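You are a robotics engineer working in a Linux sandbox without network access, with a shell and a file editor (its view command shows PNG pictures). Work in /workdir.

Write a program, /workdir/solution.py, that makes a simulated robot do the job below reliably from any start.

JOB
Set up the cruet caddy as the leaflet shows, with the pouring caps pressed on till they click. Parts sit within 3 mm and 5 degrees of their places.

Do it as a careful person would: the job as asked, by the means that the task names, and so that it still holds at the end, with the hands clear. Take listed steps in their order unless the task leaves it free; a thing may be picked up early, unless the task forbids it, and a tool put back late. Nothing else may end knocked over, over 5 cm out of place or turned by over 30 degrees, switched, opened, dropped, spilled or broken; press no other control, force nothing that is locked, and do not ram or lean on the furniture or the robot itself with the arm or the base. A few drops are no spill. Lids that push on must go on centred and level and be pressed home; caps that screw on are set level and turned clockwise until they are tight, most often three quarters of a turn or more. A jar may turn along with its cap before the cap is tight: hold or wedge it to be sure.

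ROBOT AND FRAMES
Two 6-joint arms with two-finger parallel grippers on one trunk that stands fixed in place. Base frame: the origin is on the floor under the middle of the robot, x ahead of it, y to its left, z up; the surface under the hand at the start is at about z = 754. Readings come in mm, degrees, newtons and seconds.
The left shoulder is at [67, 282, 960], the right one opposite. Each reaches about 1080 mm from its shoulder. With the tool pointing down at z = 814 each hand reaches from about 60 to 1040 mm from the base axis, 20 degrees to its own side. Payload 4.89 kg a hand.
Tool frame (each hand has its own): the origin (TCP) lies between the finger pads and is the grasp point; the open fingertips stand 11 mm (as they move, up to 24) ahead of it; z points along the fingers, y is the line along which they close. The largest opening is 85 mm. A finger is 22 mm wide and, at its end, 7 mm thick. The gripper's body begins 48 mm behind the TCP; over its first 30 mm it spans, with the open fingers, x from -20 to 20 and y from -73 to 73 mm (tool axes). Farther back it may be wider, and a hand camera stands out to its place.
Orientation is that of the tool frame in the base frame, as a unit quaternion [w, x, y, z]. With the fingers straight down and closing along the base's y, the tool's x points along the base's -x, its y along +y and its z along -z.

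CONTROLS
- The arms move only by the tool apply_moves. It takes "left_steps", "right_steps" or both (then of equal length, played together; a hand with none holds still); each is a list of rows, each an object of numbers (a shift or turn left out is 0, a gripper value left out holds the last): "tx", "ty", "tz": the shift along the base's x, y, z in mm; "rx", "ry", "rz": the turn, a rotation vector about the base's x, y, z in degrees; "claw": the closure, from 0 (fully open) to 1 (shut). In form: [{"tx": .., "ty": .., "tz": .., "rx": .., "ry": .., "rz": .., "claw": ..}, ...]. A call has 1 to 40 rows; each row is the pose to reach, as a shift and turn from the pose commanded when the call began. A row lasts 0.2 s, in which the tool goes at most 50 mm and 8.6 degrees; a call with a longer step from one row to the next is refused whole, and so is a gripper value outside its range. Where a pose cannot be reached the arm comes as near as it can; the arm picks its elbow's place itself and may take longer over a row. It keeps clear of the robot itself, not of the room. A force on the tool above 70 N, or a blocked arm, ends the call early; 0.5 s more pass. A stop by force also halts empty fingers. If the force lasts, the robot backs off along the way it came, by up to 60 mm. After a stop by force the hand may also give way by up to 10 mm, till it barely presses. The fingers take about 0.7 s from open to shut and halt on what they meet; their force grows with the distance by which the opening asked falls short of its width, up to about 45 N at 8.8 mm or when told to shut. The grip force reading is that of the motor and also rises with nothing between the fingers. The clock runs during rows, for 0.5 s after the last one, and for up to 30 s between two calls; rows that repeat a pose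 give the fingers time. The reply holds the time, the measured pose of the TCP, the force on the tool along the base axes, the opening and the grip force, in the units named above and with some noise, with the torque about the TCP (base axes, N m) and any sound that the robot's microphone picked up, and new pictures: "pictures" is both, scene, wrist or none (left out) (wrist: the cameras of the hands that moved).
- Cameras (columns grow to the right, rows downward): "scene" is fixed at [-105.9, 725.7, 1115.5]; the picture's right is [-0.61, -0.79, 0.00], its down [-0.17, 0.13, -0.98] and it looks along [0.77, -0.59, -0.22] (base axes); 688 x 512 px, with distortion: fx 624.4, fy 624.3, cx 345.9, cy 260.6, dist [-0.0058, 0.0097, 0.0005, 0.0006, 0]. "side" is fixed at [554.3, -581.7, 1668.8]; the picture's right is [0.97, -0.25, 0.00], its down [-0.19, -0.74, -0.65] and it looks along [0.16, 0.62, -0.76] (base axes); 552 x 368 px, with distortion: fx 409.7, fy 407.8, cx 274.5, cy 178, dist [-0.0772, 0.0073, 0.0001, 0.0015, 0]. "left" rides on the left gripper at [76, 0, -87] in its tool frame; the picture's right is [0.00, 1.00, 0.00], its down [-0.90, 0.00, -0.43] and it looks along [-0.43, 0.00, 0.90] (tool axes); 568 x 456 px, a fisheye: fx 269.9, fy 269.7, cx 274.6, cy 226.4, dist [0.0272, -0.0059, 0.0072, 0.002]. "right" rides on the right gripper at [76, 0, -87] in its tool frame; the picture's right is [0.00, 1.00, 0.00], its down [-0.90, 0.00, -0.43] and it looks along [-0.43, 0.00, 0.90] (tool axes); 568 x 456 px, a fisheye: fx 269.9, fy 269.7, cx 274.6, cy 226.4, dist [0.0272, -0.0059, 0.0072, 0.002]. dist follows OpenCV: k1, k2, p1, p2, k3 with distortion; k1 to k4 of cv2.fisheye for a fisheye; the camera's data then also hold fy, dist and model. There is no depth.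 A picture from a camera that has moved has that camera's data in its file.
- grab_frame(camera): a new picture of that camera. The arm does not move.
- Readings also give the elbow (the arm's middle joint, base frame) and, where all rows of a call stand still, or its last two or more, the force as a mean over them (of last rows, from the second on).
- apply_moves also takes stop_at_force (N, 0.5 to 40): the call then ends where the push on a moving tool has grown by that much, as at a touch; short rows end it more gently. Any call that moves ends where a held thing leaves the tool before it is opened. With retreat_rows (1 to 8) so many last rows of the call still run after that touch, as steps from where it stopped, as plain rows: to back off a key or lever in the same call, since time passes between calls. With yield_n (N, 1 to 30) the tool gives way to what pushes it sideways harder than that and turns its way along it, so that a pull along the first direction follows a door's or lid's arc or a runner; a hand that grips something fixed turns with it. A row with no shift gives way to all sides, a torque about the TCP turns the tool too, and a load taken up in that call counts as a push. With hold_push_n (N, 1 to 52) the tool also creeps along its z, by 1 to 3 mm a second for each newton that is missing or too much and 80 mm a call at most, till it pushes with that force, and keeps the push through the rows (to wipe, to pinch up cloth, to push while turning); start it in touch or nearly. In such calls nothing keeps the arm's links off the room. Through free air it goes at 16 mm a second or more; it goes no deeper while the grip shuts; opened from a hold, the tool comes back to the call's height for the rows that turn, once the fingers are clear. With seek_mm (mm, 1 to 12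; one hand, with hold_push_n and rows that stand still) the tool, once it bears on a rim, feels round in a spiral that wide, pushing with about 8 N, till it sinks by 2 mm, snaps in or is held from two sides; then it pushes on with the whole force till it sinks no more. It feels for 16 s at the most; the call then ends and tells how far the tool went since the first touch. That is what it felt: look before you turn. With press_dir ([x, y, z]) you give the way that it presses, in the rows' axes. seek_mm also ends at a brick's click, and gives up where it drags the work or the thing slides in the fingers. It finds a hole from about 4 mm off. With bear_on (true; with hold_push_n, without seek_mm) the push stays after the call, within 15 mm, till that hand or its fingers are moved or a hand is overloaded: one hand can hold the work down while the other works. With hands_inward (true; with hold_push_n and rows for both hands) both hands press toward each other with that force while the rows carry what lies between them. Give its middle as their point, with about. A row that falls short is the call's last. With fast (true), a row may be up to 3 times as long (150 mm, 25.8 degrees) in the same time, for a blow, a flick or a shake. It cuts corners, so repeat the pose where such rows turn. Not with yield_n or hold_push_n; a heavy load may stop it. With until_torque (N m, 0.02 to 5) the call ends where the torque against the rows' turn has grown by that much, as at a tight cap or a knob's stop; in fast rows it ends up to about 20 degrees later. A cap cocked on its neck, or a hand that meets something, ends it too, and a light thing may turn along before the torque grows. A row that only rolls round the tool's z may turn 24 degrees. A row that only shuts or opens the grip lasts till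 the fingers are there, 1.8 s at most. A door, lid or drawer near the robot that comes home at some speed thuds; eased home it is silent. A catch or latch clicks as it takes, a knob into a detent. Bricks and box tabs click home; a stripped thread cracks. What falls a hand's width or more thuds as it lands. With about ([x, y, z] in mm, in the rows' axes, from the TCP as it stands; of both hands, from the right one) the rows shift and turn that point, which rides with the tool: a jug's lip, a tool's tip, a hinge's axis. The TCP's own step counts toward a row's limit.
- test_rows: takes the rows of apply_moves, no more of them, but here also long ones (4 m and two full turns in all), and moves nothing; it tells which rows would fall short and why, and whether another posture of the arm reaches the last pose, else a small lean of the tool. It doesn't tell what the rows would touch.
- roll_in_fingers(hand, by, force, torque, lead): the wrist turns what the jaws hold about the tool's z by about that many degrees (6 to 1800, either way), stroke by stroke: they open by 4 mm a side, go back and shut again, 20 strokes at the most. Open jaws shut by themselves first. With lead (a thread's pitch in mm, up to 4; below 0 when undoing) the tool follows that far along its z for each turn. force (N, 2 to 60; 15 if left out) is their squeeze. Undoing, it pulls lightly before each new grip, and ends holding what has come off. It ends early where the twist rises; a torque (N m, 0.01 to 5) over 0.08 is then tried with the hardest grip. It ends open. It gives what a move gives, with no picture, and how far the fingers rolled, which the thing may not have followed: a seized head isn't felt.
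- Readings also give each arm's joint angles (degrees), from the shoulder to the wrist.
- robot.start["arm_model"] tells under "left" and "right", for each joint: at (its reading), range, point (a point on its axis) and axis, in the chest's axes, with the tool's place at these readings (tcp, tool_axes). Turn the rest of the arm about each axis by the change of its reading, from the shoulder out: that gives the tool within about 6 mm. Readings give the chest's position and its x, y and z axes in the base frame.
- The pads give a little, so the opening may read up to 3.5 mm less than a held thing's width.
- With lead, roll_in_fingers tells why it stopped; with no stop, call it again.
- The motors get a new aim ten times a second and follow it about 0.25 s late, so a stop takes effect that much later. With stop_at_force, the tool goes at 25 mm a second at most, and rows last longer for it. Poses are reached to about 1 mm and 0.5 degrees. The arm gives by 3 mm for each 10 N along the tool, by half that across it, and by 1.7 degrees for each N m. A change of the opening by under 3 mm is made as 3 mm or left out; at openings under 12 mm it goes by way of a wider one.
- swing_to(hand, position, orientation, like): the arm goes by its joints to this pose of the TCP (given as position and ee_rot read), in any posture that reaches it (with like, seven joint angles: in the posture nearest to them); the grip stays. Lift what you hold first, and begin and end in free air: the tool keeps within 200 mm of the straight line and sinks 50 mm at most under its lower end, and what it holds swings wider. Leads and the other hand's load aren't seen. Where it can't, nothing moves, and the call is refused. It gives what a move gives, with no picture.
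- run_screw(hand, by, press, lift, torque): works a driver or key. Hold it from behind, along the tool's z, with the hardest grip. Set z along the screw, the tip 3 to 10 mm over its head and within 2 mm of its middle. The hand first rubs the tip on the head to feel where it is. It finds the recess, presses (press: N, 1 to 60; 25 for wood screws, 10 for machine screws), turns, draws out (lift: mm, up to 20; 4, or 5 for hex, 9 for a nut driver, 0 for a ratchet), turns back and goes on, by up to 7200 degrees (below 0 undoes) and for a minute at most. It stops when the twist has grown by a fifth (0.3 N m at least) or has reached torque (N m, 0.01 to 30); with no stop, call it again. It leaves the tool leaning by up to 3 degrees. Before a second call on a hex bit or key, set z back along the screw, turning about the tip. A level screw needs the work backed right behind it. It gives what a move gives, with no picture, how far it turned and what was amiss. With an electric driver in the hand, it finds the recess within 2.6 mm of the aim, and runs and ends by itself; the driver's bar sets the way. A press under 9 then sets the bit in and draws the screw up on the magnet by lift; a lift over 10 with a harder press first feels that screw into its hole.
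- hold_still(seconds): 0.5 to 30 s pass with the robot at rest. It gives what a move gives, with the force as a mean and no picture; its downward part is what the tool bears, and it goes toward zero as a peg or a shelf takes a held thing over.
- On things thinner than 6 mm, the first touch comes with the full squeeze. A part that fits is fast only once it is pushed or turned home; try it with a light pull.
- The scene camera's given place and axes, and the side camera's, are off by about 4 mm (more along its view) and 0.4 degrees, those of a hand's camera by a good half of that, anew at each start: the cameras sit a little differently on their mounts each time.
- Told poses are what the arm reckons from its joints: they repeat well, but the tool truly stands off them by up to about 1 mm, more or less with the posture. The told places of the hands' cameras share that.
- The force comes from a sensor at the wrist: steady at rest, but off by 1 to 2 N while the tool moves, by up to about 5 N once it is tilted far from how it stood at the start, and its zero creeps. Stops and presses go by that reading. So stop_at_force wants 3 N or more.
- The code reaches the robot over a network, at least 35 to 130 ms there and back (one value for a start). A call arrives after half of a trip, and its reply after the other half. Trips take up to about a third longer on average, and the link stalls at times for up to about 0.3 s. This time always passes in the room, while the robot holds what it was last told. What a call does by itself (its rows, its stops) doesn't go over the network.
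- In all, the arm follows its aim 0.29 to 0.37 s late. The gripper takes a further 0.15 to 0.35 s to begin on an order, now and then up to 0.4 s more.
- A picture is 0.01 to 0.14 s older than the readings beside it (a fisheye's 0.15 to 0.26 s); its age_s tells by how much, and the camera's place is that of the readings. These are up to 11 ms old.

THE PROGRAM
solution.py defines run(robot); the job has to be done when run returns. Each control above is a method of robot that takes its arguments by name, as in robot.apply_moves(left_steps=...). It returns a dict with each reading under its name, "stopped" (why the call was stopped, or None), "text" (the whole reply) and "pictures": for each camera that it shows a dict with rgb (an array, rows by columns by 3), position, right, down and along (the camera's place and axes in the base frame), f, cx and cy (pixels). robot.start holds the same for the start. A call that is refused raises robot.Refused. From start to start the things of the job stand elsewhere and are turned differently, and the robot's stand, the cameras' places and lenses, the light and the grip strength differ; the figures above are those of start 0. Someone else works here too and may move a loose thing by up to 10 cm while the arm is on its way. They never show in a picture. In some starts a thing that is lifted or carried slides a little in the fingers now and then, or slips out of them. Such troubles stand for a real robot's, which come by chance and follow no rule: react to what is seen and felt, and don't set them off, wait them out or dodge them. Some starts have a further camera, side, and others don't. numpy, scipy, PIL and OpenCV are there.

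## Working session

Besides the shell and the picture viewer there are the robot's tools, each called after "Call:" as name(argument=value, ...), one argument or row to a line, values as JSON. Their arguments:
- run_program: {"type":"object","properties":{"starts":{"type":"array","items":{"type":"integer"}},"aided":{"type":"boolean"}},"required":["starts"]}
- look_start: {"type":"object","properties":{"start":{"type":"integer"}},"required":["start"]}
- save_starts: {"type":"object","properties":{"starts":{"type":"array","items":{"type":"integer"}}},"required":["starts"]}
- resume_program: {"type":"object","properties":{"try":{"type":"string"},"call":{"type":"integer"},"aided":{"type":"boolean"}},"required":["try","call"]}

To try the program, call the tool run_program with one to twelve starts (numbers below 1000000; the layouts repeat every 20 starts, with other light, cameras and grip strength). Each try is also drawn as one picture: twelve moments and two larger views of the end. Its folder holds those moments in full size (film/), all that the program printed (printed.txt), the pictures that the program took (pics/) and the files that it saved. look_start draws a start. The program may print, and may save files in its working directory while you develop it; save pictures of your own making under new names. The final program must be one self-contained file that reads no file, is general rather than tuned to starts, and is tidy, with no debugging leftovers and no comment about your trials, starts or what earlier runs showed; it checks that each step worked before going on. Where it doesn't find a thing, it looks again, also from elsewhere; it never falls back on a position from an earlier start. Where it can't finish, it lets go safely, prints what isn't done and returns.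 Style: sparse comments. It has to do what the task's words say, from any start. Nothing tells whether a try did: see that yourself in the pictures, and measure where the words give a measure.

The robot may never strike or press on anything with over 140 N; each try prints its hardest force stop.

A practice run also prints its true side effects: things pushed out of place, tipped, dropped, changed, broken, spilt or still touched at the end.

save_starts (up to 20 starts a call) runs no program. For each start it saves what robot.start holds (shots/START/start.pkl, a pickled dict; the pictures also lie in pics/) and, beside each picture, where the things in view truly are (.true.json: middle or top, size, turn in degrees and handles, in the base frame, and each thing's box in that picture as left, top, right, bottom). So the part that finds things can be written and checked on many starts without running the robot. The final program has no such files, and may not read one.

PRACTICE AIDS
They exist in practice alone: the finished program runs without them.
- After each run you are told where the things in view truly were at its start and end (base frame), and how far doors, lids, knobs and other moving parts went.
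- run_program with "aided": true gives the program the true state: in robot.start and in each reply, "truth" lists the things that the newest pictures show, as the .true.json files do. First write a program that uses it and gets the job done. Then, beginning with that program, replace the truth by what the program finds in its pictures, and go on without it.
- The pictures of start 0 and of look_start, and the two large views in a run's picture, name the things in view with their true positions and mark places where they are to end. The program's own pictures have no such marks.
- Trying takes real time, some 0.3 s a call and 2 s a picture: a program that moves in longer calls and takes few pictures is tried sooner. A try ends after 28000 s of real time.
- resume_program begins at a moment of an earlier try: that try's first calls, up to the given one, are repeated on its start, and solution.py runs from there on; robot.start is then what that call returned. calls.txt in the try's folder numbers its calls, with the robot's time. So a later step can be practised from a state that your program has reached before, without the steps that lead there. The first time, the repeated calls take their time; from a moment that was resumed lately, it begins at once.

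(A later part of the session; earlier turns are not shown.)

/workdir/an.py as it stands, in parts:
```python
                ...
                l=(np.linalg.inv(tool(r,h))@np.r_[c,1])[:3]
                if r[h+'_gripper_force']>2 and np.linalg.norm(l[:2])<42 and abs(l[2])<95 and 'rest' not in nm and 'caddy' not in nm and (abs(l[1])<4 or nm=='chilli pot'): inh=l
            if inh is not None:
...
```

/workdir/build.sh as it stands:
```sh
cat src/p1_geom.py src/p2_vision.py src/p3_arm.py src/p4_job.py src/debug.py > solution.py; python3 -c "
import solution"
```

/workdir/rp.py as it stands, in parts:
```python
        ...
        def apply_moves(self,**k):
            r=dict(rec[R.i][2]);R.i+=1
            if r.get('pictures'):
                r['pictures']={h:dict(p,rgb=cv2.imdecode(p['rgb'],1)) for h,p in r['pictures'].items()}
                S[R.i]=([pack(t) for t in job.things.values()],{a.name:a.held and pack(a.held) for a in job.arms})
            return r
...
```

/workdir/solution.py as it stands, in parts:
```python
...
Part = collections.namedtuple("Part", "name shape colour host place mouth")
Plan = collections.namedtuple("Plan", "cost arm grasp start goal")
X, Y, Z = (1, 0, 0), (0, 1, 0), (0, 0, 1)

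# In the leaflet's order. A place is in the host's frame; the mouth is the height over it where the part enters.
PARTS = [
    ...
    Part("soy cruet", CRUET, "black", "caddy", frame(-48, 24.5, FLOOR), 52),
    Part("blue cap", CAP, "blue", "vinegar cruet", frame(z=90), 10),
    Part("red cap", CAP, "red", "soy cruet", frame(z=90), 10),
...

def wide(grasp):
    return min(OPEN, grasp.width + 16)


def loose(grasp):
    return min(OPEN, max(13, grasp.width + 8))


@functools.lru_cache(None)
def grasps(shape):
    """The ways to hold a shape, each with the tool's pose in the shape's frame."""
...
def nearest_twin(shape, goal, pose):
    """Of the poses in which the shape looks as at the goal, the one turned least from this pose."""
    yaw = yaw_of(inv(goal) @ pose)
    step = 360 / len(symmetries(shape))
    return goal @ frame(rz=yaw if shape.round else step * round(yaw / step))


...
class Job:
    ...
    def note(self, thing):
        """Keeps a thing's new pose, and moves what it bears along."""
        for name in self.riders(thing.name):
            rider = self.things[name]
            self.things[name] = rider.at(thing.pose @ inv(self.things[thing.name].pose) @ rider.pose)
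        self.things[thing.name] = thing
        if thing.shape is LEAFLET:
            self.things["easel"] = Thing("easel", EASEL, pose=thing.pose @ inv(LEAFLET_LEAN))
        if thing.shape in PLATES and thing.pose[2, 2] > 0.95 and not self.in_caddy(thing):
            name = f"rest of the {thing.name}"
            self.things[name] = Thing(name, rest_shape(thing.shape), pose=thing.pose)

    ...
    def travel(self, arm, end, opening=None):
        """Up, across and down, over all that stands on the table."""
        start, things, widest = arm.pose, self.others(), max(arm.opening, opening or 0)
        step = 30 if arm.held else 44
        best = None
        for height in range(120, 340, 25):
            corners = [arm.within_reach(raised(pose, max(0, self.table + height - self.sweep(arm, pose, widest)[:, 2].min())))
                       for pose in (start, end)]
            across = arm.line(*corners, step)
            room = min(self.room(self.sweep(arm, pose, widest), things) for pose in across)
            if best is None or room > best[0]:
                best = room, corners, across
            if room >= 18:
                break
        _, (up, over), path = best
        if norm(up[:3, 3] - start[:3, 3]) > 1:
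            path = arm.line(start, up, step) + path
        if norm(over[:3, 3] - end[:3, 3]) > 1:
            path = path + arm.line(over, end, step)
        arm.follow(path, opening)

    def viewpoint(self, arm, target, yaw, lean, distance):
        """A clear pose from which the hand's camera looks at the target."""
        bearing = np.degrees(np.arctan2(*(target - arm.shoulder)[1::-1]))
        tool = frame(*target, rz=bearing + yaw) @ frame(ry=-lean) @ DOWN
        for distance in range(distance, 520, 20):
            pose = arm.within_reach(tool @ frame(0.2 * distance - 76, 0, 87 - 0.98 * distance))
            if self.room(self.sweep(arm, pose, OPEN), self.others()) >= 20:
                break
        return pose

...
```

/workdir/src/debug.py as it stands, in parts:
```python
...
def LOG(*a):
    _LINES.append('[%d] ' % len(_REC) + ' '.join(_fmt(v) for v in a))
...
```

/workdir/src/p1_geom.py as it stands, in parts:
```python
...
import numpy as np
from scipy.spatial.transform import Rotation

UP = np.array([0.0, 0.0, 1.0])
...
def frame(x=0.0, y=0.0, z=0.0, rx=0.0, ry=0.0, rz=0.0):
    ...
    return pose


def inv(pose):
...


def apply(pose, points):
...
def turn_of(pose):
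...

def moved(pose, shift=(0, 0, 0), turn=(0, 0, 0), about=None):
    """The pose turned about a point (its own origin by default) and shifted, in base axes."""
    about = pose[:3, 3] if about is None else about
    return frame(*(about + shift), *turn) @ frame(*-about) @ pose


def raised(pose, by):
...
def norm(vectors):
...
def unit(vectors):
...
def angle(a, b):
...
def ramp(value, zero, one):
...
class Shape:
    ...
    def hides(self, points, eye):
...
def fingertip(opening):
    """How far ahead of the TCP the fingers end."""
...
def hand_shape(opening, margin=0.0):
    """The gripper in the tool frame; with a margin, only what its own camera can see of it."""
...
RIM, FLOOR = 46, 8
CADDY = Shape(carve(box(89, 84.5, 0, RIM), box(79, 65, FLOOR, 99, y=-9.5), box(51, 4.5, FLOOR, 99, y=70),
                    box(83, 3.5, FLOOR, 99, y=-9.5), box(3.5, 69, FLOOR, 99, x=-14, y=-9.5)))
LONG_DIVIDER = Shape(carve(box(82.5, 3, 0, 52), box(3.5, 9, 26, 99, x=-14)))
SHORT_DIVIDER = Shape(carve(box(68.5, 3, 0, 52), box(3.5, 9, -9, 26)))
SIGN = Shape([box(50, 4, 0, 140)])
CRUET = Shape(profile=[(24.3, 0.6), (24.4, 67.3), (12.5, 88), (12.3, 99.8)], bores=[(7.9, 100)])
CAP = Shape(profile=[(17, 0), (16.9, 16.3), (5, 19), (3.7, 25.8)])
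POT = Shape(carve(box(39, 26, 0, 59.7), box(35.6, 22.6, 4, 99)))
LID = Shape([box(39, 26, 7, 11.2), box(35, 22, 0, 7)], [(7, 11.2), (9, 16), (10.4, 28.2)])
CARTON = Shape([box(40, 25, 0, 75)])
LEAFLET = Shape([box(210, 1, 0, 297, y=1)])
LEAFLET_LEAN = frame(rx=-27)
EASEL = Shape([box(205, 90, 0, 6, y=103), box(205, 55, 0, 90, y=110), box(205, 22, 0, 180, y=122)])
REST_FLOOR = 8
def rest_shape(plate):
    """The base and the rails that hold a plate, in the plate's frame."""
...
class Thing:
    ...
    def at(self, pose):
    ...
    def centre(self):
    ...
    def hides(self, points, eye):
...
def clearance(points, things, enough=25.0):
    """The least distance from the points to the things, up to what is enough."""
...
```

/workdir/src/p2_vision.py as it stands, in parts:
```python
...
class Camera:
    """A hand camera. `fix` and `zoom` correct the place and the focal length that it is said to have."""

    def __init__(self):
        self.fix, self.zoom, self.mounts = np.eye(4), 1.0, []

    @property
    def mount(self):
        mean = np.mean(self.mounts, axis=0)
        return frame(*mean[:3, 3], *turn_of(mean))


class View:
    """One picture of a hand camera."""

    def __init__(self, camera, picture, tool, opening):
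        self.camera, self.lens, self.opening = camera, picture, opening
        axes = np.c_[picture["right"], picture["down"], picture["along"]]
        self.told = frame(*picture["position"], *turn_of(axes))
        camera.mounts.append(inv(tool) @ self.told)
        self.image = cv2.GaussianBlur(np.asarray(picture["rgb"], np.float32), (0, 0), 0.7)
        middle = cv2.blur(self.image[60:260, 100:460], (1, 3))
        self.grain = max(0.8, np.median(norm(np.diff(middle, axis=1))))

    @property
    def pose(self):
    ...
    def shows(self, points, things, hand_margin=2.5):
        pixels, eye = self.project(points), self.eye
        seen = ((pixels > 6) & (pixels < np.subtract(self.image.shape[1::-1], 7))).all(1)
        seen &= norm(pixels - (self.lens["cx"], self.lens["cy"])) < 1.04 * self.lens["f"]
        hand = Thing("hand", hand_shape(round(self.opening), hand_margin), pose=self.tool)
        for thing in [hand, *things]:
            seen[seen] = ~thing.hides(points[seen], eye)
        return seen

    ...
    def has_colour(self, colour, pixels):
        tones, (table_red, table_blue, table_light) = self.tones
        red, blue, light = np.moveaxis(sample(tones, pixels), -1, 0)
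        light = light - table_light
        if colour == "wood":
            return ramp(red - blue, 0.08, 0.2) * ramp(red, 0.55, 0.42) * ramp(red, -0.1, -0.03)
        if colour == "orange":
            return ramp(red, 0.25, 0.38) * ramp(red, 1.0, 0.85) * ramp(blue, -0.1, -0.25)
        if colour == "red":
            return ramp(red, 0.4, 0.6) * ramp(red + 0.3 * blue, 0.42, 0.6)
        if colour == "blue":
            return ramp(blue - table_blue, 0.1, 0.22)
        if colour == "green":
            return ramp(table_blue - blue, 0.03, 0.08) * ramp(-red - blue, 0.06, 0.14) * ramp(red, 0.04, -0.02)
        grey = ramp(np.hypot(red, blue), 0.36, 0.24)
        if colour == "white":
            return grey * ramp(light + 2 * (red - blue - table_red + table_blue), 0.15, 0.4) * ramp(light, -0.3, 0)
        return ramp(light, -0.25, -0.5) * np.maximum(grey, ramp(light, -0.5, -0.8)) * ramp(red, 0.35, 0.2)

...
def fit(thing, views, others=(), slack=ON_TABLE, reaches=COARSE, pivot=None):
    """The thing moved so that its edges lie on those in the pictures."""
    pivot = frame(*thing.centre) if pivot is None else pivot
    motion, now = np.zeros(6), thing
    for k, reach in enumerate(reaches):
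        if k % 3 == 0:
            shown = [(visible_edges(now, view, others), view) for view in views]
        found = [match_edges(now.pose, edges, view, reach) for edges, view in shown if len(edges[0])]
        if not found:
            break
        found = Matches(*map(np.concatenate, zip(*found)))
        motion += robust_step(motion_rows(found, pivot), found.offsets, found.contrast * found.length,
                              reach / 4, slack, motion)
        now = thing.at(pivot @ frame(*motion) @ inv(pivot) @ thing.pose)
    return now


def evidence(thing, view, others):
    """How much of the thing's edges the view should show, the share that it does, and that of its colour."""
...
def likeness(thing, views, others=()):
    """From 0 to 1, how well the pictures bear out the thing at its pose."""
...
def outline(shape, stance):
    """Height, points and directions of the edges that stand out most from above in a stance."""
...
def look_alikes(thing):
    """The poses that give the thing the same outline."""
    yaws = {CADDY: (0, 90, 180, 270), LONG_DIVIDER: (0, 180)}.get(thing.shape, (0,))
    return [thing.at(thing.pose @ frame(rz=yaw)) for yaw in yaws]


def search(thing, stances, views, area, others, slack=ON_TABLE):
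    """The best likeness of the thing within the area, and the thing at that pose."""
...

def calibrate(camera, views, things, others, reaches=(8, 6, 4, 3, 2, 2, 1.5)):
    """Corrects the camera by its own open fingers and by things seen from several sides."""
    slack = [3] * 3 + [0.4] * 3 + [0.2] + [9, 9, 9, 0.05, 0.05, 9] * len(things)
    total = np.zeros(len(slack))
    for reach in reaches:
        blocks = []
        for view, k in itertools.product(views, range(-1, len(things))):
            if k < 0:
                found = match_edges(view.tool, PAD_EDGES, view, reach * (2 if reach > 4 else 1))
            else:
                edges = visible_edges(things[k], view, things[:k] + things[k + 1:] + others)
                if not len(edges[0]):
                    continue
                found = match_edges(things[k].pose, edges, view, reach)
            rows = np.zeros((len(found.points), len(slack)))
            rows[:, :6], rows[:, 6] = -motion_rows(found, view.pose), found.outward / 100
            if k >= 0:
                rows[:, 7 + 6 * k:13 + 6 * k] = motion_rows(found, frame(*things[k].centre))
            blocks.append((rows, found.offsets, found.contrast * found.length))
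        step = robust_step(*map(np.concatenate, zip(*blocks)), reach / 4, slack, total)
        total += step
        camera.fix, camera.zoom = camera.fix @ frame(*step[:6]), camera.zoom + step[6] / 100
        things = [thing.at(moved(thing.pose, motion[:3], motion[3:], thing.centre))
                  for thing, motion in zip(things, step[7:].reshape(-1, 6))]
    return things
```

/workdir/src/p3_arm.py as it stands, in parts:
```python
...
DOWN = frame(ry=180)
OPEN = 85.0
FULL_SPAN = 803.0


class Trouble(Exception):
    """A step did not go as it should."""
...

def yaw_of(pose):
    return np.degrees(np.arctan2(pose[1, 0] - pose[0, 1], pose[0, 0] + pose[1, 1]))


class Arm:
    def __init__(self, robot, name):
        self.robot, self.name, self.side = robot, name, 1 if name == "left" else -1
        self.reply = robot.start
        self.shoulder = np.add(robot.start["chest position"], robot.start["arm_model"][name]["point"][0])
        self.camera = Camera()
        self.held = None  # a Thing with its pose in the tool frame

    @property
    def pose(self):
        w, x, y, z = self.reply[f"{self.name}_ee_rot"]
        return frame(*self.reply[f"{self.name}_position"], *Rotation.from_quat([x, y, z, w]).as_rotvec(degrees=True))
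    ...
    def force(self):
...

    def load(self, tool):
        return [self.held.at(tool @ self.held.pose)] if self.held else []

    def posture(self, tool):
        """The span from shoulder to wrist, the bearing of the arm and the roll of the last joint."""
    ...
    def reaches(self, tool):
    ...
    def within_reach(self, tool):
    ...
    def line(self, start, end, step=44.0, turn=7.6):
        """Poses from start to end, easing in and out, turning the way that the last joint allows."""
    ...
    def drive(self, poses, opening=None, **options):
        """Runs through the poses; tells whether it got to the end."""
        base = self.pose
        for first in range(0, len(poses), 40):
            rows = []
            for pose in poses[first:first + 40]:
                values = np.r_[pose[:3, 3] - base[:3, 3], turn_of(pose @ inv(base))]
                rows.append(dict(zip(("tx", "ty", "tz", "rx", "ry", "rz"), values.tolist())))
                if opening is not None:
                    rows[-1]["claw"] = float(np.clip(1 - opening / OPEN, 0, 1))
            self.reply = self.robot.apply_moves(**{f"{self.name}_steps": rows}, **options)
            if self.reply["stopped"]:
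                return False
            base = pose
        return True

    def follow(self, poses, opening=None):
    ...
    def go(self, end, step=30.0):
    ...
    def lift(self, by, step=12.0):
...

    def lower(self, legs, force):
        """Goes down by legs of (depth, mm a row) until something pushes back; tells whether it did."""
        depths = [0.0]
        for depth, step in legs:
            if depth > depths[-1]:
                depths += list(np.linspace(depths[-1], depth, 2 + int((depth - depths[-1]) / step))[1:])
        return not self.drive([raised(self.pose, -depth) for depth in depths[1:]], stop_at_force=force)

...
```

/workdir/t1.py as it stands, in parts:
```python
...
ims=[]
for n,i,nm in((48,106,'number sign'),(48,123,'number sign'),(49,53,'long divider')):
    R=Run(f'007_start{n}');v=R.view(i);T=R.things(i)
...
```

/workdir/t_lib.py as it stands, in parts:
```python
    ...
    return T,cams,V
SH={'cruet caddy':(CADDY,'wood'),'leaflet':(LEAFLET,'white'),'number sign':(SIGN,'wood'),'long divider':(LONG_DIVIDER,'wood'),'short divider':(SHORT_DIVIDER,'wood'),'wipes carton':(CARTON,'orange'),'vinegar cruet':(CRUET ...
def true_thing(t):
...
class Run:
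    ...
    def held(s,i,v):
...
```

View /workdir/v/a.png

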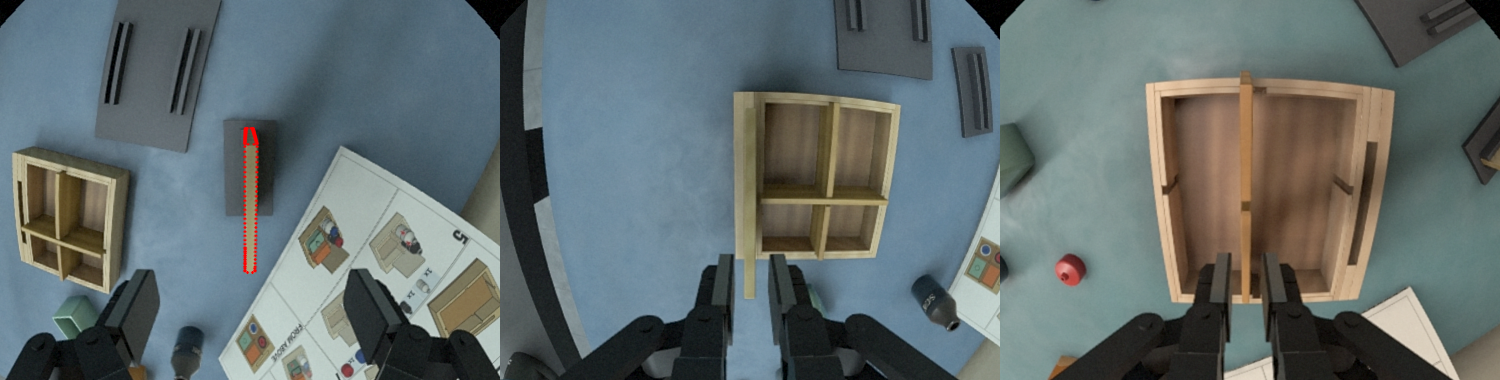

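```bash
cd /workdir && python3 - <<'E'
p='src/p2_vision.py';s=open(p).read()
s=s.replace('''    """One picture of a hand camera."""

    def __init__(self, camera, picture, tool, opening):
        self.camera, self.lens, self.opening = camera, picture, opening
''','''    """One picture of a hand camera."""

    def __init__(self, camera, picture, tool, opening, load=()):
        self.camera, self.lens, self.opening, self.load = camera, picture, opening, load
''')
s=s.replace('''        for thing in [hand, *things]:
            seen[seen]''','''        for thing in {thing.name: thing for thing in (hand, *self.load, *things)}.values():
            seen[seen]''')
s=s.replace("ramp(red, -0.1, -0.03)","ramp(red, -0.16, -0.08)")
s=s.replace('''        now = thing.at(pivot @ frame(*motion) @ inv(pivot) @ thing.pose)
    return now
''','''        now = thing.at(pivot @ frame(*motion) @ inv(pivot) @ thing.pose)
    if thing.shape.round:
        return now.at(now.pose @ frame(rz=-yaw_of(inv(thing.pose) @ now.pose)))
    return now
''')
s=s.replace('''    yaws = {CADDY: (0, 90, 180, 270), LONG_DIVIDER: (0, 180)}.get(thing.shape, (0,))
    return [thing.at(thing.pose @ frame(rz=yaw)) for yaw in yaws]
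''','''    yaws = {CADDY: (0, 90, 180, 270), LONG_DIVIDER: (0, 180)}.get(thing.shape, (0,))
    shifts = (-8, 0, 8) if thing.shape is CADDY else (0,)
    return [thing.at(thing.pose @ frame(rz=yaw) @ frame(y=shift)) for yaw in yaws for shift in shifts]
''').replace('"""The poses that give the thing the same outline."""','"""The poses that give the thing much the same outline."""')
open(p,'w').write(s)

p='src/p3_arm.py';s=open(p).read()
yaw='''def yaw_of(pose):
    return np.degrees(np.arctan2(pose[1, 0] - pose[0, 1], pose[0, 0] + pose[1, 1]))


'''
s=s.replace(yaw,'')
ball=s[s.index('\n\nBALL ='):]
s=s.replace(ball,'').replace("FULL_SPAN = 803.0\n","FULL_SPAN = 803.0\n"+ball.lstrip('\n'))
s=s.replace('''        self.held = None  # a Thing with its pose in the tool frame
''','''        self.held = None  # a Thing with its pose in the tool frame
        self.sighted = None  # that pose as the hand's camera saw it
        self.grasp = None
        self.clicked = False
''')
s=s.replace('''    def load(self, tool):''','''    @property
    def holds(self):
        width = self.grasp.width
        return self.reply[f"{self.name}_gripper_force"] > 1 and -min(4, width / 2) < self.opening - width < 3

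    def load(self, tool):''')
s=s.replace('''            self.reply = self.robot.apply_moves(**{f"{self.name}_steps": rows}, **options)
''','''            try:
                self.reply = self.robot.apply_moves(**{f"{self.name}_steps": rows}, **options)
            except self.robot.Refused as refusal:
                raise Trouble(f"a move was refused: {refusal}") from None
            self.clicked |= any(sound in str(self.reply.get("heard")) for sound in ("snap", "click"))
''')
a=s.index("    def lower(self");
s=s[:a]+'''    def feel(self, direction, legs, force=6):
        """Moves by legs of (distance, mm a row) until something pushes back; tells whether it did."""
        ways = [0.0]
        for way, step in legs:
            if way > ways[-1]:
                ways += list(np.linspace(ways[-1], way, 2 + int((way - ways[-1]) / step))[1:])
        return not self.drive([moved(self.pose, way * direction) for way in ways[1:]], stop_at_force=force)

    def grip(self, opening):
        self.drive([self.pose] * 4, opening)

    def pinch(self, grasp):
        """Shuts on the grasp no harder than it allows; tells whether the jaws hold something that wide."""
        self.grasp = grasp
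        for extra in (0, 0.8, 1.8, 2.8):
            self.grip(grasp.width - grasp.squeeze - extra)
            if self.reply[f"{self.name}_gripper_force"] > 2.5:
                break
            self.grip(wide(grasp))
        return self.holds

    def release(self):
        self.held = None
        self.grip(loose(self.grasp))
        self.go(self.within_reach(self.pose @ frame(z=-self.grasp.headroom)), 12)

    def look(self):
        self.drive([self.pose], pictures="wrist")
        return View(self.camera, self.reply["pictures"][self.name], self.pose, self.opening, self.load(self.pose))
'''
s=s.replace('''class Arm:
''','''def wide(grasp):
    return min(OPEN, grasp.width + 16)


def loose(grasp):
    return min(OPEN, max(13, grasp.width + 8))


class Arm:
''')
open(p,'w').write(s)
p='src/p1_geom.py';s=open(p).read()
s=s.replace("def moved(",yaw+"def moved(")
open(p,'w').write(s)
E
cat > src/p4_job.py <<'E'


# ---------------------------------------------------------------- the leaflet's parts and their grasps

Part = collections.namedtuple("Part", "shape colour host place mouth play")
Pinch = collections.namedtuple("Pinch", "point across width depth squeeze cost", defaults=[10.0, 0.0])
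Grasp = collections.namedtuple("Grasp", "tool width squeeze cost headroom")
Plan = collections.namedtuple("Plan", "cost arm grasp start goal")
X, Y, Z = (1, 0, 0), (0, 1, 0), (0, 0, 1)

# In the leaflet's order. A place is in the host's frame; the mouth is the height over it at which
# the part enters, and the play is the room that it has there.
PARTS = {
    "long divider": Part(LONG_DIVIDER, "wood", "caddy", frame(0, -9.5, FLOOR), 38, 0.9),
    "short divider": Part(SHORT_DIVIDER, "wood", "caddy", frame(-14, -9.5, FLOOR, rz=90), 38, 0.9),
    "number sign": Part(SIGN, "wood", "caddy", frame(0, 70, FLOOR), 38, 0.9),
    "vinegar cruet": Part(CRUET, "white", "caddy", frame(-48, -43.5, FLOOR), 52, 3),
    "soy cruet": Part(CRUET, "black", "caddy", frame(-48, 24.5, FLOOR), 52, 3),
    "blue cap": Part(CAP, "blue", "vinegar cruet", frame(z=90), 10, 1.3),
    "red cap": Part(CAP, "red", "soy cruet", frame(z=90), 10, 1.3),
    "chilli pot": Part(POT, "green", "caddy", frame(34, -43.5, FLOOR), 52, 3),
    "wipes carton": Part(CARTON, "orange", "caddy", frame(34, 24.5, FLOOR), 52, 3),
    "pot lid": Part(LID, "green", "chilli pot", frame(z=53), 7, 1.1),
}
PLATES = (LONG_DIVIDER, SHORT_DIVIDER, SIGN)
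GENTLE = 2.0
PINCHES = {
    LONG_DIVIDER: [Pinch((5, 0, 40), Y, 6, 12)],
    SHORT_DIVIDER: [Pinch((18, 0, 40), Y, 6, 12)],
    SIGN: [Pinch((0, 0, 125), Y, 8, 15)],
    CRUET: [Pinch((0, 0, 60), Y, 49, 6)],
    CAP: [Pinch((0, 0, 10), Y, 34, 7.5)],
    POT: [Pinch((0, 24.3, 50), Y, 4, 9), Pinch((37.3, 0, 50), X, 4, 9), Pinch((0, 0, 57), X, 78, 3, cost=40)],
    CARTON: [Pinch((0, 0, 69), X, 80, 6, GENTLE), Pinch((0, 0, 60), Y, 50, 10, GENTLE)],
    LID: [Pinch((0, 0, 22), tuple(frame(rz=yaw)[:3, 0]), 21, 7) for yaw in range(0, 180, 30)],
}


def symmetries(shape):
    step = 15 if shape.round else 360 if shape is LONG_DIVIDER else 180
    return [frame(rz=yaw) for yaw in range(0, 360, step)]


@functools.lru_cache(None)
def grasps(shape):
    """The ways to hold a shape: the tool's pose in its frame, and how far back the fingers are clear of it."""
    found = []
    for pinch, swing, flip in itertools.product(PINCHES[shape], range(0, 360, 15), (1, -1)):
        across = flip * np.array(pinch.across, float)
        along = frame(0, 0, 0, *(across * swing))[:3, :3] @ (np.array(X) if across[2] else -UP)
        corner = 11 * min(abs(np.sin(np.radians(swing))), abs(np.cos(np.radians(swing))))
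        tool = np.eye(4)
        tool[:3] = np.c_[np.cross(across, along), across, along,
                         pinch.point + along * (pinch.depth - corner - fingertip(pinch.width))]
        skin = apply(inv(tool), shape.skin)
        headroom = fingertip(pinch.width) - skin[np.abs(skin[:, 0]) < 25, 2].min() + 12
        grasp = Grasp(tool, pinch.width, pinch.squeeze, pinch.cost, headroom)
        if shape.distance(apply(tool, hand_shape(round(loose(grasp))).skin)).min() > 2:
            found.append(grasp)
    return found


def nearest_twin(shape, goal, pose):
    """Of the poses in which the shape looks as at the goal, the one turned least from this pose."""
    yaw = yaw_of(inv(goal) @ pose)
    step = 360 / len(symmetries(shape))
    return goal @ frame(rz=yaw if shape.round else step * round(yaw / step))


def is_at(thing, goal, beside, turned):
    goal = nearest_twin(thing.shape, goal, thing.pose)
    off = thing.centre - thing.at(goal).centre
    return norm(off[:2]) < beside and abs(off[2]) < 4 and norm(turn_of(inv(goal) @ thing.pose)) < turned


# ---------------------------------------------------------------- the job

WORK_AREA = ((330, 1150), (-620, 620))
SURVEY = {"left": [(480, 140, -25, 0), (740, 150, -15, 8), (740, 420, -10, 5), (500, 420, 15, 0)],
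          "right": [(480, -100, 25, 0), (780, -90, 20, 8), (800, -340, 0, 8), (480, -370, -15, 0)]}
SURVEY_HEIGHT = 335
ANY_HEIGHT = (20, 20, 20, 0.02, 0.02, 20)
CLOSE_UP = (20, 20, 1, 0.02, 0.02, 20)
SEATED = (5, 5, 0.02, 0.01, 0.01, 5)
FREE = (10, 10, 10, 5, 5, 10)
SURE, POSSIBLE = 0.55, 0.3
SPIRAL = np.array(sorted(itertools.product(range(-2, 3), repeat=2), key=lambda step: np.hypot(*step))[:21], float)
TRIES = 8


class Job:
    def __init__(self, robot):
        self.arms = [Arm(robot, "right"), Arm(robot, "left")]
        self.table = 754.0  # as the task gives it, until the cameras have measured it
        self.things = {name: Thing(name, part.shape, part.colour) for name, part in PARTS.items()}
        self.lost = set(PARTS)
        self.just_found = set()
        self.pressed = set()

    # -------- what stands where

    def others(self, *names):
        away = {*names, *self.lost, *(arm.held.name for arm in self.arms if arm.held)}
        return [thing for name, thing in self.things.items() if name not in away]

    def goal(self, name):
        return self.things[PARTS[name].host].pose @ PARTS[name].place

    def seated(self, name, beside=9.0, turned=12.0):
        known = name not in self.lost and self.things[PARTS[name].host].pose is not None
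        return known and is_at(self.things[name], self.goal(name), beside, turned)

    def done(self, name):
        return self.seated(name, 2.0, 3.0) and (name in self.pressed or PARTS[name].shape is not CAP)

    def riders(self, host):
        return [thing.name for thing in self.others()
                if thing.name in PARTS and PARTS[thing.name].host == host and self.seated(thing.name)]

    def note(self, thing):
        """Keeps a thing's new pose, and moves what it bears along."""
        for rider in map(self.things.get, self.riders(thing.name)):
            self.note(rider.at(thing.pose @ inv(self.things[thing.name].pose) @ rider.pose))
        self.things[thing.name] = thing
        self.lost.discard(thing.name)

    def lose(self, name):
        self.lost.add(name)
        return Trouble(f"the {name} is not where it was")

    def room(self, points, things, enough=25.0):
        return min(clearance(points, things, enough), points[:, 2].min() - self.table + 6)

    # -------- moving about

    def other(self, arm):
        return self.arms[arm is self.arms[0]]

    def park(self, arm):
        parking = frame(400, 500 * arm.side, self.table + SURVEY_HEIGHT) @ DOWN
        if norm(arm.pose[:3, 3] - parking[:3, 3]) > 30:
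            self.travel(arm, parking)

    def sweep(self, arm, tool, opening):
        return np.vstack([arm.body(tool, opening)] + [thing.skin for thing in arm.load(tool)])

    def travel(self, arm, end):
        """Up, across and down, over all that stands on the table."""
        start, things = arm.pose, self.others()
        step, opening = (30, arm.opening) if arm.held else (44, OPEN)
        lowest = [self.sweep(arm, pose, opening)[:, 2].min() - self.table for pose in (start, end)]
        ways = []
        for height in range(120, 340, 25):
            up, over = (arm.within_reach(raised(pose, max(0, height - low))) for pose, low in zip((start, end), lowest))
            across = arm.line(up, over, step)
            ways.append((min(self.room(self.sweep(arm, pose, opening), things) for pose in across), up, across))
            if ways[-1][0] >= 18:
                break
        _, up, across = max(ways, key=lambda way: way[0])
        if norm(across[-1][:3, 3] - end[:3, 3]) > 1:
            across += arm.line(across[-1], end, step)
        if norm(up[:3, 3] - start[:3, 3]) > 1:
            arm.go(up, step)
        arm.follow(across, None if arm.held else OPEN)

    def viewpoint(self, arm, target, yaw, lean, distance):
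        """A clear pose from which the hand's camera looks at the target."""
        bearing = np.degrees(np.arctan2(*(target - arm.shoulder)[1::-1]))
        tool = frame(*target, rz=bearing + yaw) @ frame(ry=-lean) @ DOWN
        for distance in range(distance, 520, 20):
            pose = arm.within_reach(tool @ frame(0.2 * distance - 76, 0, 87 - 0.98 * distance))
            if self.room(self.sweep(arm, pose, OPEN), self.others()) >= 20:
                break
        return pose

    def look_at(self, arm, target, sides):
        """Pictures of the target from sides given as (yaw, lean, distance)."""
        self.park(self.other(arm))
        views = []
        for side in sides[::1 if arm.posture(arm.pose)[2] < 0 else -1]:
            self.travel(arm, self.viewpoint(arm, target, *side))
            views.append(arm.look())
        return views

    def survey(self, aside=0):
        views = []
        for arm in self.arms:
            self.park(self.other(arm))
            for x, y, yaw, lean in SURVEY[arm.name]:
                spot = frame(x - 40 * aside, y + 45 * aside * arm.side, self.table + SURVEY_HEIGHT,
                             rz=yaw + 35 * aside * arm.side)
                self.travel(arm, arm.within_reach(spot @ frame(ry=-lean) @ DOWN))
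                views.append(arm.look())
        return views

    # -------- finding

    def get_to_know_the_table(self):
        for arm in self.arms:
            arm.lift(self.table + SURVEY_HEIGHT - arm.pose[2, 3], 30)
        views, caddy = [], Thing("caddy", CADDY, "wood")
        for aside in (0, 1, -1):
            views += self.survey(aside)
            for arm in self.arms:
                calibrate(arm.camera, views)
            score, found = search(caddy, [frame(z=self.table)], views, WORK_AREA, [], ANY_HEIGHT)
            LOG('caddy', score, found and found.pose)
            if score > 0.7:
                break
        if score < POSSIBLE:
            raise Trouble("the caddy is nowhere to be seen")
        self.table = found.pose[2, 3]
        self.things["caddy"] = caddy = found
        _, leaflet = search(Thing("leaflet", LEAFLET, "white"), [raised(LEAFLET_LEAN, self.table)], views,
                            WORK_AREA, [caddy], CLOSE_UP)
        if leaflet:
            self.note(leaflet)
            self.note(Thing("easel", EASEL, pose=leaflet.pose @ inv(LEAFLET_LEAN)))
        heights = []
        for arm in self.arms[::-1]:
            close = self.look_at(arm, caddy.centre, [(-80, 0, 270), (0, 30, 310), (80, 0, 270)])
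            caddy, = calibrate(arm.camera, views + close, [caddy])
            heights.append(caddy.pose[2, 3])
            LOG('calib', arm.name, arm.camera.fix, arm.camera.zoom, caddy.pose, likeness(caddy, close))
        self.table = np.mean(heights)
        self.note(caddy)
        for name in sorted(PARTS, key=lambda name: -PARTS[name].shape.radius):
            self.spot(name, views, WORK_AREA, POSSIBLE)
        self.just_found.clear()

    def spot(self, name, views, area, enough):
        """Looks for the thing standing in the area; tells whether it is there."""
        thing, others = self.things[name], self.others(name, *self.riders(name))
        if thing.shape in PLATES:
            others = [other for other in others if not other.name.startswith("rest")]
        score, found = search(thing, [frame(z=self.table + REST_FLOOR * (thing.shape in PLATES))], views, area, others)
        LOG('spot', name, score, found and found.pose)
        if name in PARTS and thing.pose is not None and PARTS[name].host not in self.lost:
            in_place = fit(thing.at(self.goal(name)), views, self.others(name), SEATED)
            LOG('in place', likeness(in_place, views, self.others(name)))
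            score, found = max((score, found), (likeness(in_place, views, self.others(name)), in_place), key=lambda it: it[0])
        if score < enough:
            return False
        self.note(found)
        self.just_found.add(name)
        if thing.shape in PLATES and not self.seated(name):
            self.note(Thing(f"rest of the {name}", rest_shape(thing.shape), pose=found.pose))
        return True

    def find(self, name):
        """Looks round where the thing was last, then all over the table."""
        if self.things[name].pose is not None:
            x, y, _ = self.things[name].centre
            sides = [(-75, 15, 330), (0, 25, 340), (75, 15, 330)]
            views = self.look_at(self.arms[int(y > 0)], np.array([x, y, self.table]), sides)
            if self.spot(name, views, ((x - 150, x + 150), (y - 150, y + 150)), SURE):
                return
        for aside, enough in ((0, SURE), (1, 0.4)):
            if self.spot(name, self.survey(aside), WORK_AREA, enough):
                return
        raise Trouble(f"the {name} is nowhere to be seen")

    def track(self, thing, views, slack, enough=SURE):
        """Keeps and returns the thing as the views show it, unless the last one fails to bear it out."""
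        others = self.others(thing.name)
        seen = fit(thing, views, others, slack)
        score = likeness(seen, views[-1:], others)
        LOG('track', thing.name, inv(thing.pose) @ seen.pose, score)
        if score < (POSSIBLE if thing.name in self.just_found else enough):
            raise self.lose(thing.name)
        self.note(seen.at(nearest_twin(thing.shape, seen.pose, self.things[thing.name].pose)))
        return seen

    def track_caddy(self, views):
        caddy = self.things["caddy"]
        self.track(caddy.at(frame(*caddy.pose[:2, 3], self.table, rz=yaw_of(caddy.pose))), views, CLOSE_UP, 0.62)

    def inspect(self, arm, names):
        """Measures from above how the parts sit; a cap or lid also shows where the part under it is."""
        target = np.mean([self.things[name].centre for name in names], axis=0)
        views = self.look_at(arm, np.r_[target[:2], self.table + 60], [(-90, 0, 200), (90, 0, 200)])
        self.track_caddy(views)
        for name in names:
            part = PARTS[name]
            thing = self.track(self.things[name], views, SEATED, POSSIBLE)
            LOG('sits', name, inv(self.things['caddy'].pose) @ thing.pose, inv(nearest_twin(thing.shape, self.goal(name), thing.pose)) @ thing.pose)
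            if part.host != "caddy" and self.seated(name):
                host = self.things[part.host]
                self.things[part.host] = host.at(nearest_twin(host.shape, thing.pose @ inv(part.place), host.pose))

    # -------- planning

    def hold_cost(self, arm, thing, grasp, opening, rise):
        tool = thing.pose @ grasp.tool
        lean = angle(tool[:3, 2], -UP)
        if lean > 50 or not all(map(arm.reaches, (tool, raised(tool, rise), tool @ frame(z=-grasp.headroom)))):
            return np.inf
        body, others = arm.body(tool, opening), self.others(thing.name)
        room = min(self.room(body - back * tool[:3, 2], others, 12) for back in (0, 20, 45))
        if room < -1 or body[:, 2].min() < self.table - 0.5:
            return np.inf
        elbow_room = self.room(body[body[:, 2] > body[:, 2].min() + 15], others)
        span, _, roll = arm.posture(tool)
        eye = apply(tool, np.array([76.0, 0, -87 - grasp.headroom]))
        blind = np.mean(np.any([other.hides(thing.skin[::9] + rise * UP / 2, eye) for other in others], 0))
        return (sum(weight / max(gap, 1) + 20 * max(1 - gap, 0) for weight, gap in ((20, room), (40, elbow_room)))
                + lean / 3 + 10 * ramp(span, 720, FULL_SPAN) + 5 * ramp(abs(roll), 130, 166) + abs(roll) / 90
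                + 15 * blind + grasp.cost)

    def best_twin(self, arm, thing, grasp, opening, rise):
        """The cost and the pose that suit the grasp best, of all in which the thing looks the same."""
        poses = [thing.pose @ twin for twin in symmetries(thing.shape)]
        costs = [self.hold_cost(arm, thing.at(pose), grasp, opening, rise) for pose in poses]
        return min(costs), poses[np.argmin(costs)]

    def plan(self, thing, goal, mouth, lean=5):
        """The best arm and grasp to bring the thing to the goal; its cost is infinite if there are none."""
        plans = [Plan(np.inf, None, None, None, None)]
        for arm, grasp in itertools.product(self.arms, grasps(thing.shape)):
            if angle((goal @ grasp.tool)[:3, 2], -UP) < lean:
                taking, start = self.best_twin(arm, thing, grasp, wide(grasp), 35)
                if taking < np.inf:
                    putting, end = self.best_twin(arm, thing.at(goal), grasp, loose(grasp), mouth + 35)
                    plans.append(Plan(taking + putting, arm, grasp, start, end))
        return min(plans, key=lambda plan: plan.cost)

    def free_spots(self, name):
        """Bare places on the table, those that both arms reach first."""
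        spots = sorted(itertools.product(range(440, 830, 40), range(-440, 450, 40)),
                       key=lambda spot: np.hypot((spot[0] - 560) / 2, spot[1]))
        for room in (110, 80, 60):
            for x, y in spots:
                if clearance(np.array([[x, y, self.table + z] for z in (5, 50)]), self.others(name), room) >= room:
                    yield frame(x, y, self.table)

    def relay(self, thing, goal, mouth):
        """The plan to a place on the table from which the thing can be taken anew, with the cost of both legs."""
        plans = [Plan(np.inf, None, None, None, None)]
        for spot in itertools.islice(self.free_spots(thing.name), 0, 30, 3):
            for yaw in [0] if thing.shape.round else range(0, 180, 30):
                onward = self.plan(thing.at(spot @ frame(rz=yaw)), goal, mouth)
                if onward.cost < np.inf:
                    first = self.plan(thing, spot @ frame(rz=yaw), 0, lean=50)
                    plans.append(first._replace(cost=first.cost + onward.cost))
            if min(plan.cost for plan in plans) < np.inf:
                break
        return min(plans, key=lambda plan: plan.cost)

    # -------- handling

    def pick(self, name, plan):
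        arm, grasp, thing, views = plan.arm, plan.grasp, self.things[name].at(plan.start), []
        ready = grasp.tool @ frame(z=-grasp.headroom)
        self.park(self.other(arm))
        self.travel(arm, arm.within_reach(thing.pose @ ready @ frame(z=-60)))
        for opening in (OPEN, wide(grasp)):
            views.append(arm.look())
            thing = self.track(thing, views, SEATED if self.seated(name) else CLOSE_UP, 0.5)
            arm.follow(arm.line(arm.pose, thing.pose @ ready, 30), opening)
        self.just_found.discard(name)
        start, arm.grasp = arm.pose, grasp
        if arm.feel(start[:3, 2], [(grasp.headroom, 5)]):
            arm.go(start)
            raise self.lose(name)
        holds, view = arm.pinch(grasp), arm.look()
        LOG('grip', arm.opening, arm.reply[arm.name + '_gripper_force'])
        # The jaws centre the thing and turn it flat; the rest stays as it was seen.
        off = inv(view.tool) @ thing.pose @ grasp.tool
        arm.held = thing.at(frame(off[0, 3], 0, off[2, 3], ry=turn_of(off)[1]) @ inv(grasp.tool))
        score, arm.sighted = self.load_as_seen(arm, view.tool, view)
        if not holds or score < POSSIBLE or norm((arm.sighted @ inv(arm.held.pose))[:3, 3]) > 6 and thing.shape not in PLATES:
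            arm.release()
            raise self.lose(name)

    def load_as_seen(self, arm, tool, view):
        """The likeness and the pose in the tool frame of a load that may have slid and swung in the jaws."""
        load, = arm.load(tool)
        own = view.camera is arm.camera
        others = self.others() + [Thing("holder", hand_shape(round(arm.opening), 2.5), pose=tool)] * (not own)
        slack = (3 if own else 0.01, 0.1 if own else 1, 6, 0.01, 0.01 if load.shape is CAP else 3, 0.01)
        fits = [fit(load.at(raised(load.pose, -sunk)), [view], others, slack, pivot=tool @ frame(z=12)) for sunk in (0, 5, 10)]
        scores = [likeness(seen, [view], others) - 0.03 * k for k, seen in enumerate(fits)]
        pose = inv(tool) @ fits[np.argmax(scores)].pose
        pose[1, 3] = arm.held.pose[1, 3]
        LOG('load' if own else 'side', frame(z=-12) @ pose @ inv(arm.held.pose) @ frame(z=12), scores)
        return max(scores), pose

    def watch_load(self, arm, view):
        if not arm.holds:
            raise Trouble(f"the {arm.held.name} has slipped out")
        if arm.held.shape not in PLATES:
            score, pose = self.load_as_seen(arm, view.tool, view)
            skin = arm.held.shape.skin
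            if score > POSSIBLE and norm(apply(pose, skin) - apply(arm.sighted, skin)).mean() > 1.7:
                LOG('SLID')
                arm.held, arm.sighted = arm.held.at(pose @ inv(arm.sighted) @ arm.held.pose), pose

    def watch_from_aside(self, arm):
        """A plate stands edge on to its own hand's camera, so the other hand looks how it hangs."""
        helper, tool = self.other(arm), arm.pose
        load, = arm.load(tool)
        busy = cKDTree(self.sweep(arm, tool, arm.opening))
        poses = [self.viewpoint(helper, load.centre, -helper.side * yaw, 40, 340) for yaw in range(0, 91, 15)]
        poses = [pose for pose in poses if helper.reaches(pose) and busy.query(helper.body(pose, OPEN))[0].min() > 70]
        if poses:
            self.travel(helper, max(poses, key=lambda pose: min(0.5, abs(unit(pose[:3, 3] - load.centre) @ tool[:3, 1]))))
            score, pose = self.load_as_seen(arm, tool, helper.look())
            if score > SURE:
                arm.held = arm.held.at(pose)
            self.park(helper)

    def set_down(self, arm, goal, mouth, play):
        """Lowers the load to the goal, tapping round for the opening where it lands on an edge."""
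        deepest, shifts = np.inf, []
        while True:
            height = (arm.pose @ arm.held.pose - goal)[2, 3]
            arm.feel(-UP, [(8, 1), (height - 4, 3), (height + 8, 1)], 5)
            height = (arm.pose @ arm.held.pose - goal)[2, 3]
            LOG('lowered', height, (inv(goal) @ arm.pose @ arm.held.pose))
            if not arm.holds:
                raise Trouble(f"the {arm.held.name} has slipped out")
            if height < (min(0.4 * mouth, 9) or 9):
                return True
            if height < deepest - 5:
                deepest, shifts = height, list(play * np.diff(SPIRAL, axis=0))
            if not shifts:
                return False
            clear = raised(arm.pose, 3)
            arm.follow([clear, clear, moved(clear, goal[:3, :2] @ shifts.pop(0))])

    def let_go(self, arm, goal):
        thing = arm.held.at(goal)
        arm.release()
        self.note(thing)

    def put_aside(self, arm, goal):
        """Stands the load on the table or, if it is a plate, in its rest."""
        mouth = 14 * (arm.held.shape in PLATES)
        self.travel(arm, raised(goal, mouth + 35) @ inv(arm.held.pose))
        self.watch_load(arm, arm.look())
        arm.go(raised(goal, mouth + 8) @ inv(arm.held.pose), 15)
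        self.set_down(arm, goal, mouth, 1)
        self.let_go(arm, goal)

    def hover(self, arm, name, height):
        """Carries the load over its place, following the caddy if that was moved; returns the place in the host."""
        part = PARTS[name]
        for _ in range(3):
            cost, goal = self.best_twin(arm, arm.held.at(self.goal(name)), arm.grasp, loose(arm.grasp), height)
            if cost == np.inf:
                break
            place = inv(self.things[part.host].pose) @ goal
            self.park(self.other(arm))
            self.travel(arm, raised(goal, height) @ inv(arm.held.pose))
            view = arm.look()
            self.watch_load(arm, view)
            try:
                self.track_caddy([view])
                return place
            except Trouble:
                self.find("caddy")
        raise Trouble(f"the {name} cannot be brought over its place")

    def put_in(self, arm, name, place, mouth):
        part = PARTS[name]
        for _ in range(2):
            if part.shape in PLATES:
                self.watch_from_aside(arm)
            goal = self.things[part.host].pose @ place
            arm.go(raised(goal, mouth + 5) @ inv(arm.held.pose), 15)
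            view = arm.look()
            self.watch_load(arm, view)
            self.track_caddy([view])
            goal = self.things[part.host].pose @ place
            arm.go(raised(goal, mouth + 4) @ inv(view.tool @ arm.held.pose) @ arm.pose, 15)
            if self.set_down(arm, goal, mouth, part.play):
                return self.let_go(arm, goal)
            arm.lift(40)
        raise Trouble(f"the {name} does not go in")

    def press(self, arm, name):
        """Presses on the cap with a fingertip each side of its spout until it clicks."""
        arm.grip(14)
        if not arm.feel(-UP, [(arm.grasp.headroom - 5, 2)], 5):
            raise self.lose(name)
        for _ in range(12):
            if arm.clicked or arm.force[2] > 50:
                self.pressed.add(name)
                break
            arm.drive([raised(arm.pose, -3)] * 3)
            LOG('press', arm.pose[2, 3] - self.table, arm.force, arm.clicked)
        arm.drive([raised(arm.pose, up) for up in range(4, 50, 4)])

    def advance(self, name):
        """Brings a part one move nearer to sitting in its place."""
        part = PARTS[name]
        for missing in ("caddy", name):
            if missing in self.lost:
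                self.find(missing)
        if self.done(name):
            return
        thing, goal = self.things[name], self.goal(name)
        mouth = 0 if self.seated(name) else part.mouth
        plan = self.plan(thing, goal, mouth)
        LOG('==', name, plan.cost, plan.arm and plan.arm.name, mouth)
        if plan.cost == np.inf:
            plan = self.relay(thing, goal, mouth)
            LOG('relay', plan.cost, plan.arm and plan.arm.name, plan.goal, plan.grasp and plan.grasp.tool)
            if plan.cost == np.inf:
                self.lost.add(name)
                raise Trouble(f"no hand can take the {name} where it is")
            self.pick(name, plan)
            plan.arm.lift(30)
            return self.put_aside(plan.arm, plan.goal)
        arm, place = plan.arm, inv(self.things[part.host].pose) @ nearest_twin(part.shape, goal, plan.start)
        self.pick(name, plan)
        arm.lift(30 if mouth else 4)
        if mouth:
            place = self.hover(arm, name, mouth + 35)
        arm.clicked = False
        self.put_in(arm, name, place, mouth)
        if part.shape is CAP:
            self.press(arm, name)
        self.inspect(arm, self.riders(name) or [name])
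        self.just_found.clear()

    def free_the_hands(self):
        for arm in self.arms:
            if arm.held and not arm.holds:
                self.things[arm.held.name], = arm.load(arm.pose)
                self.lost.add(arm.held.name)
                arm.held = None
            if arm.held:
                rest = self.things.get(f"rest of the {arm.held.name}")
                spots = [rest.pose] if rest else itertools.islice(self.free_spots(arm.held.name), 0, 40, 4)
                twins = [self.best_twin(arm, arm.held.at(spot), arm.grasp, loose(arm.grasp), 50) for spot in spots]
                self.park(self.other(arm))
                self.put_aside(arm, min(twins, key=lambda twin: twin[0])[1])

    def work(self):
        self.get_to_know_the_table()
        tries, checked = collections.Counter(), False
        while True:
            name = next((name for name in PARTS if not self.done(name)), None)
            tries[name] += 1
            if tries[name] > TRIES or checked and not name:
                return
            try:
                if name:
                    checked = False
                    self.advance(name)
                else:
                    if "caddy" in self.lost:
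                        self.find("caddy")
                    self.inspect(self.arms[int(self.things["caddy"].centre[1] > 0)], [name for name in PARTS if not self.riders(name)])
                    checked = True
            except Trouble as trouble:
                print(f"Trying again: {trouble}")
                LOG('TROUBLE', trouble)
                self.free_the_hands()


def run(robot):
    job = Job(robot)
    try:
        job.work()
    except Trouble as trouble:
        print(f"Stopped: {trouble}")
    for arm in job.arms:
        job.park(arm)
    undone = [name for name in PARTS if not job.done(name)]
    print(f"Not done: {', '.join(undone)}" if undone else "The caddy is set up.")
E
python3 - <<'E'
p='/workdir/src/p2_vision.py';s=open(p).read()
s=s.replace("def calibrate(camera, views, things, others, reaches=(8, 6, 4, 3, 2, 2, 1.5)):","def calibrate(camera, views, things=()):")
s=s.replace("    for reach in reaches:\n        blocks = []","    views = [view for view in views if view.camera is camera]\n    for reach in (8, 6, 4, 3, 2, 2, 1.5):\n        blocks = []")
s=s.replace("things[:k] + things[k + 1:] + others","things[:k] + things[k + 1:]")
open(p,'w').write(s)
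p='/workdir/src/p1_geom.py';s=open(p).read()
s=s.replace("from scipy.spatial.transform","from scipy.spatial import cKDTree\nfrom scipy.spatial.transform")
open(p,'w').write(s)
E
sh build.sh
cat > fin.py <<'E'
"""Final errors in the caddy frame from the last truth of aided runs, and the notable log lines."""
import sys,pickle,re,numpy as np
G={'long divider':(0,-9.5,34,0,360),'short divider':(-14,-9.5,34,90,180),'number sign':(0,70,78,0,180),'vinegar cruet':(-48,-43.5,58,0,0),'soy cruet':(-48,24.5,58,0,0),'chilli pot':(34,-43.5,38,0,180),'wipes carton':(34,24.5,45.5,0,180),'chilli pot lid':(34,-43.5,75.5,0,180)}
for d in sys.argv[1:]:
    s,rec=pickle.load(open(d+'/rec.pkl','rb'));T={}
    for n,k,r in rec:
        if r.get('pictures'):
            for t in r.get('truth') or []: T[t['name']]=t
    o=[]
    if T:
        c=T['cruet caddy'];a=np.radians(c['yaw']);R=np.array([[np.cos(a),np.sin(a)],[-np.sin(a),np.cos(a)]])
        for n,g in G.items():
            t=T[n];e=R@np.subtract(t['centre'],c['centre'])[:2]-g[:2];z=t['centre'][2]-c['centre'][2]+23-g[2]
            y=(t['yaw']-c['yaw']-g[3]+g[4]/2)%g[4]-g[4]/2 if g[4] else 0
            o.append('%.1f'%np.hypot(*e)+(' z%.0f'%z if abs(z)>1.2 else '')+(' yaw%.0f'%y if abs(y)>1.5 else '')+(' tilt%d'%t['tilt'] if t['tilt']>1 else ''))
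    L=open(d+'/log.txt').read().split('\n');seq=[]
    for l in L:
        w=l.split()[1:]
        if not w: continue
        if w[0]=='==': seq.append(' '+w[1][:3])
        elif w[0]=='lowered': seq.append('.')
        elif w[0]=='SLID': seq.append('s')
        elif w[0]=='relay': seq.append('R')
        elif w[0] in('TROUBLE','Traceback'): seq.append('{'+l[:70]+'}')
    print(d[5:],'|'.join(o),L[-2],'\n   ',''.join(seq))
E
```

```text
(no output)
```

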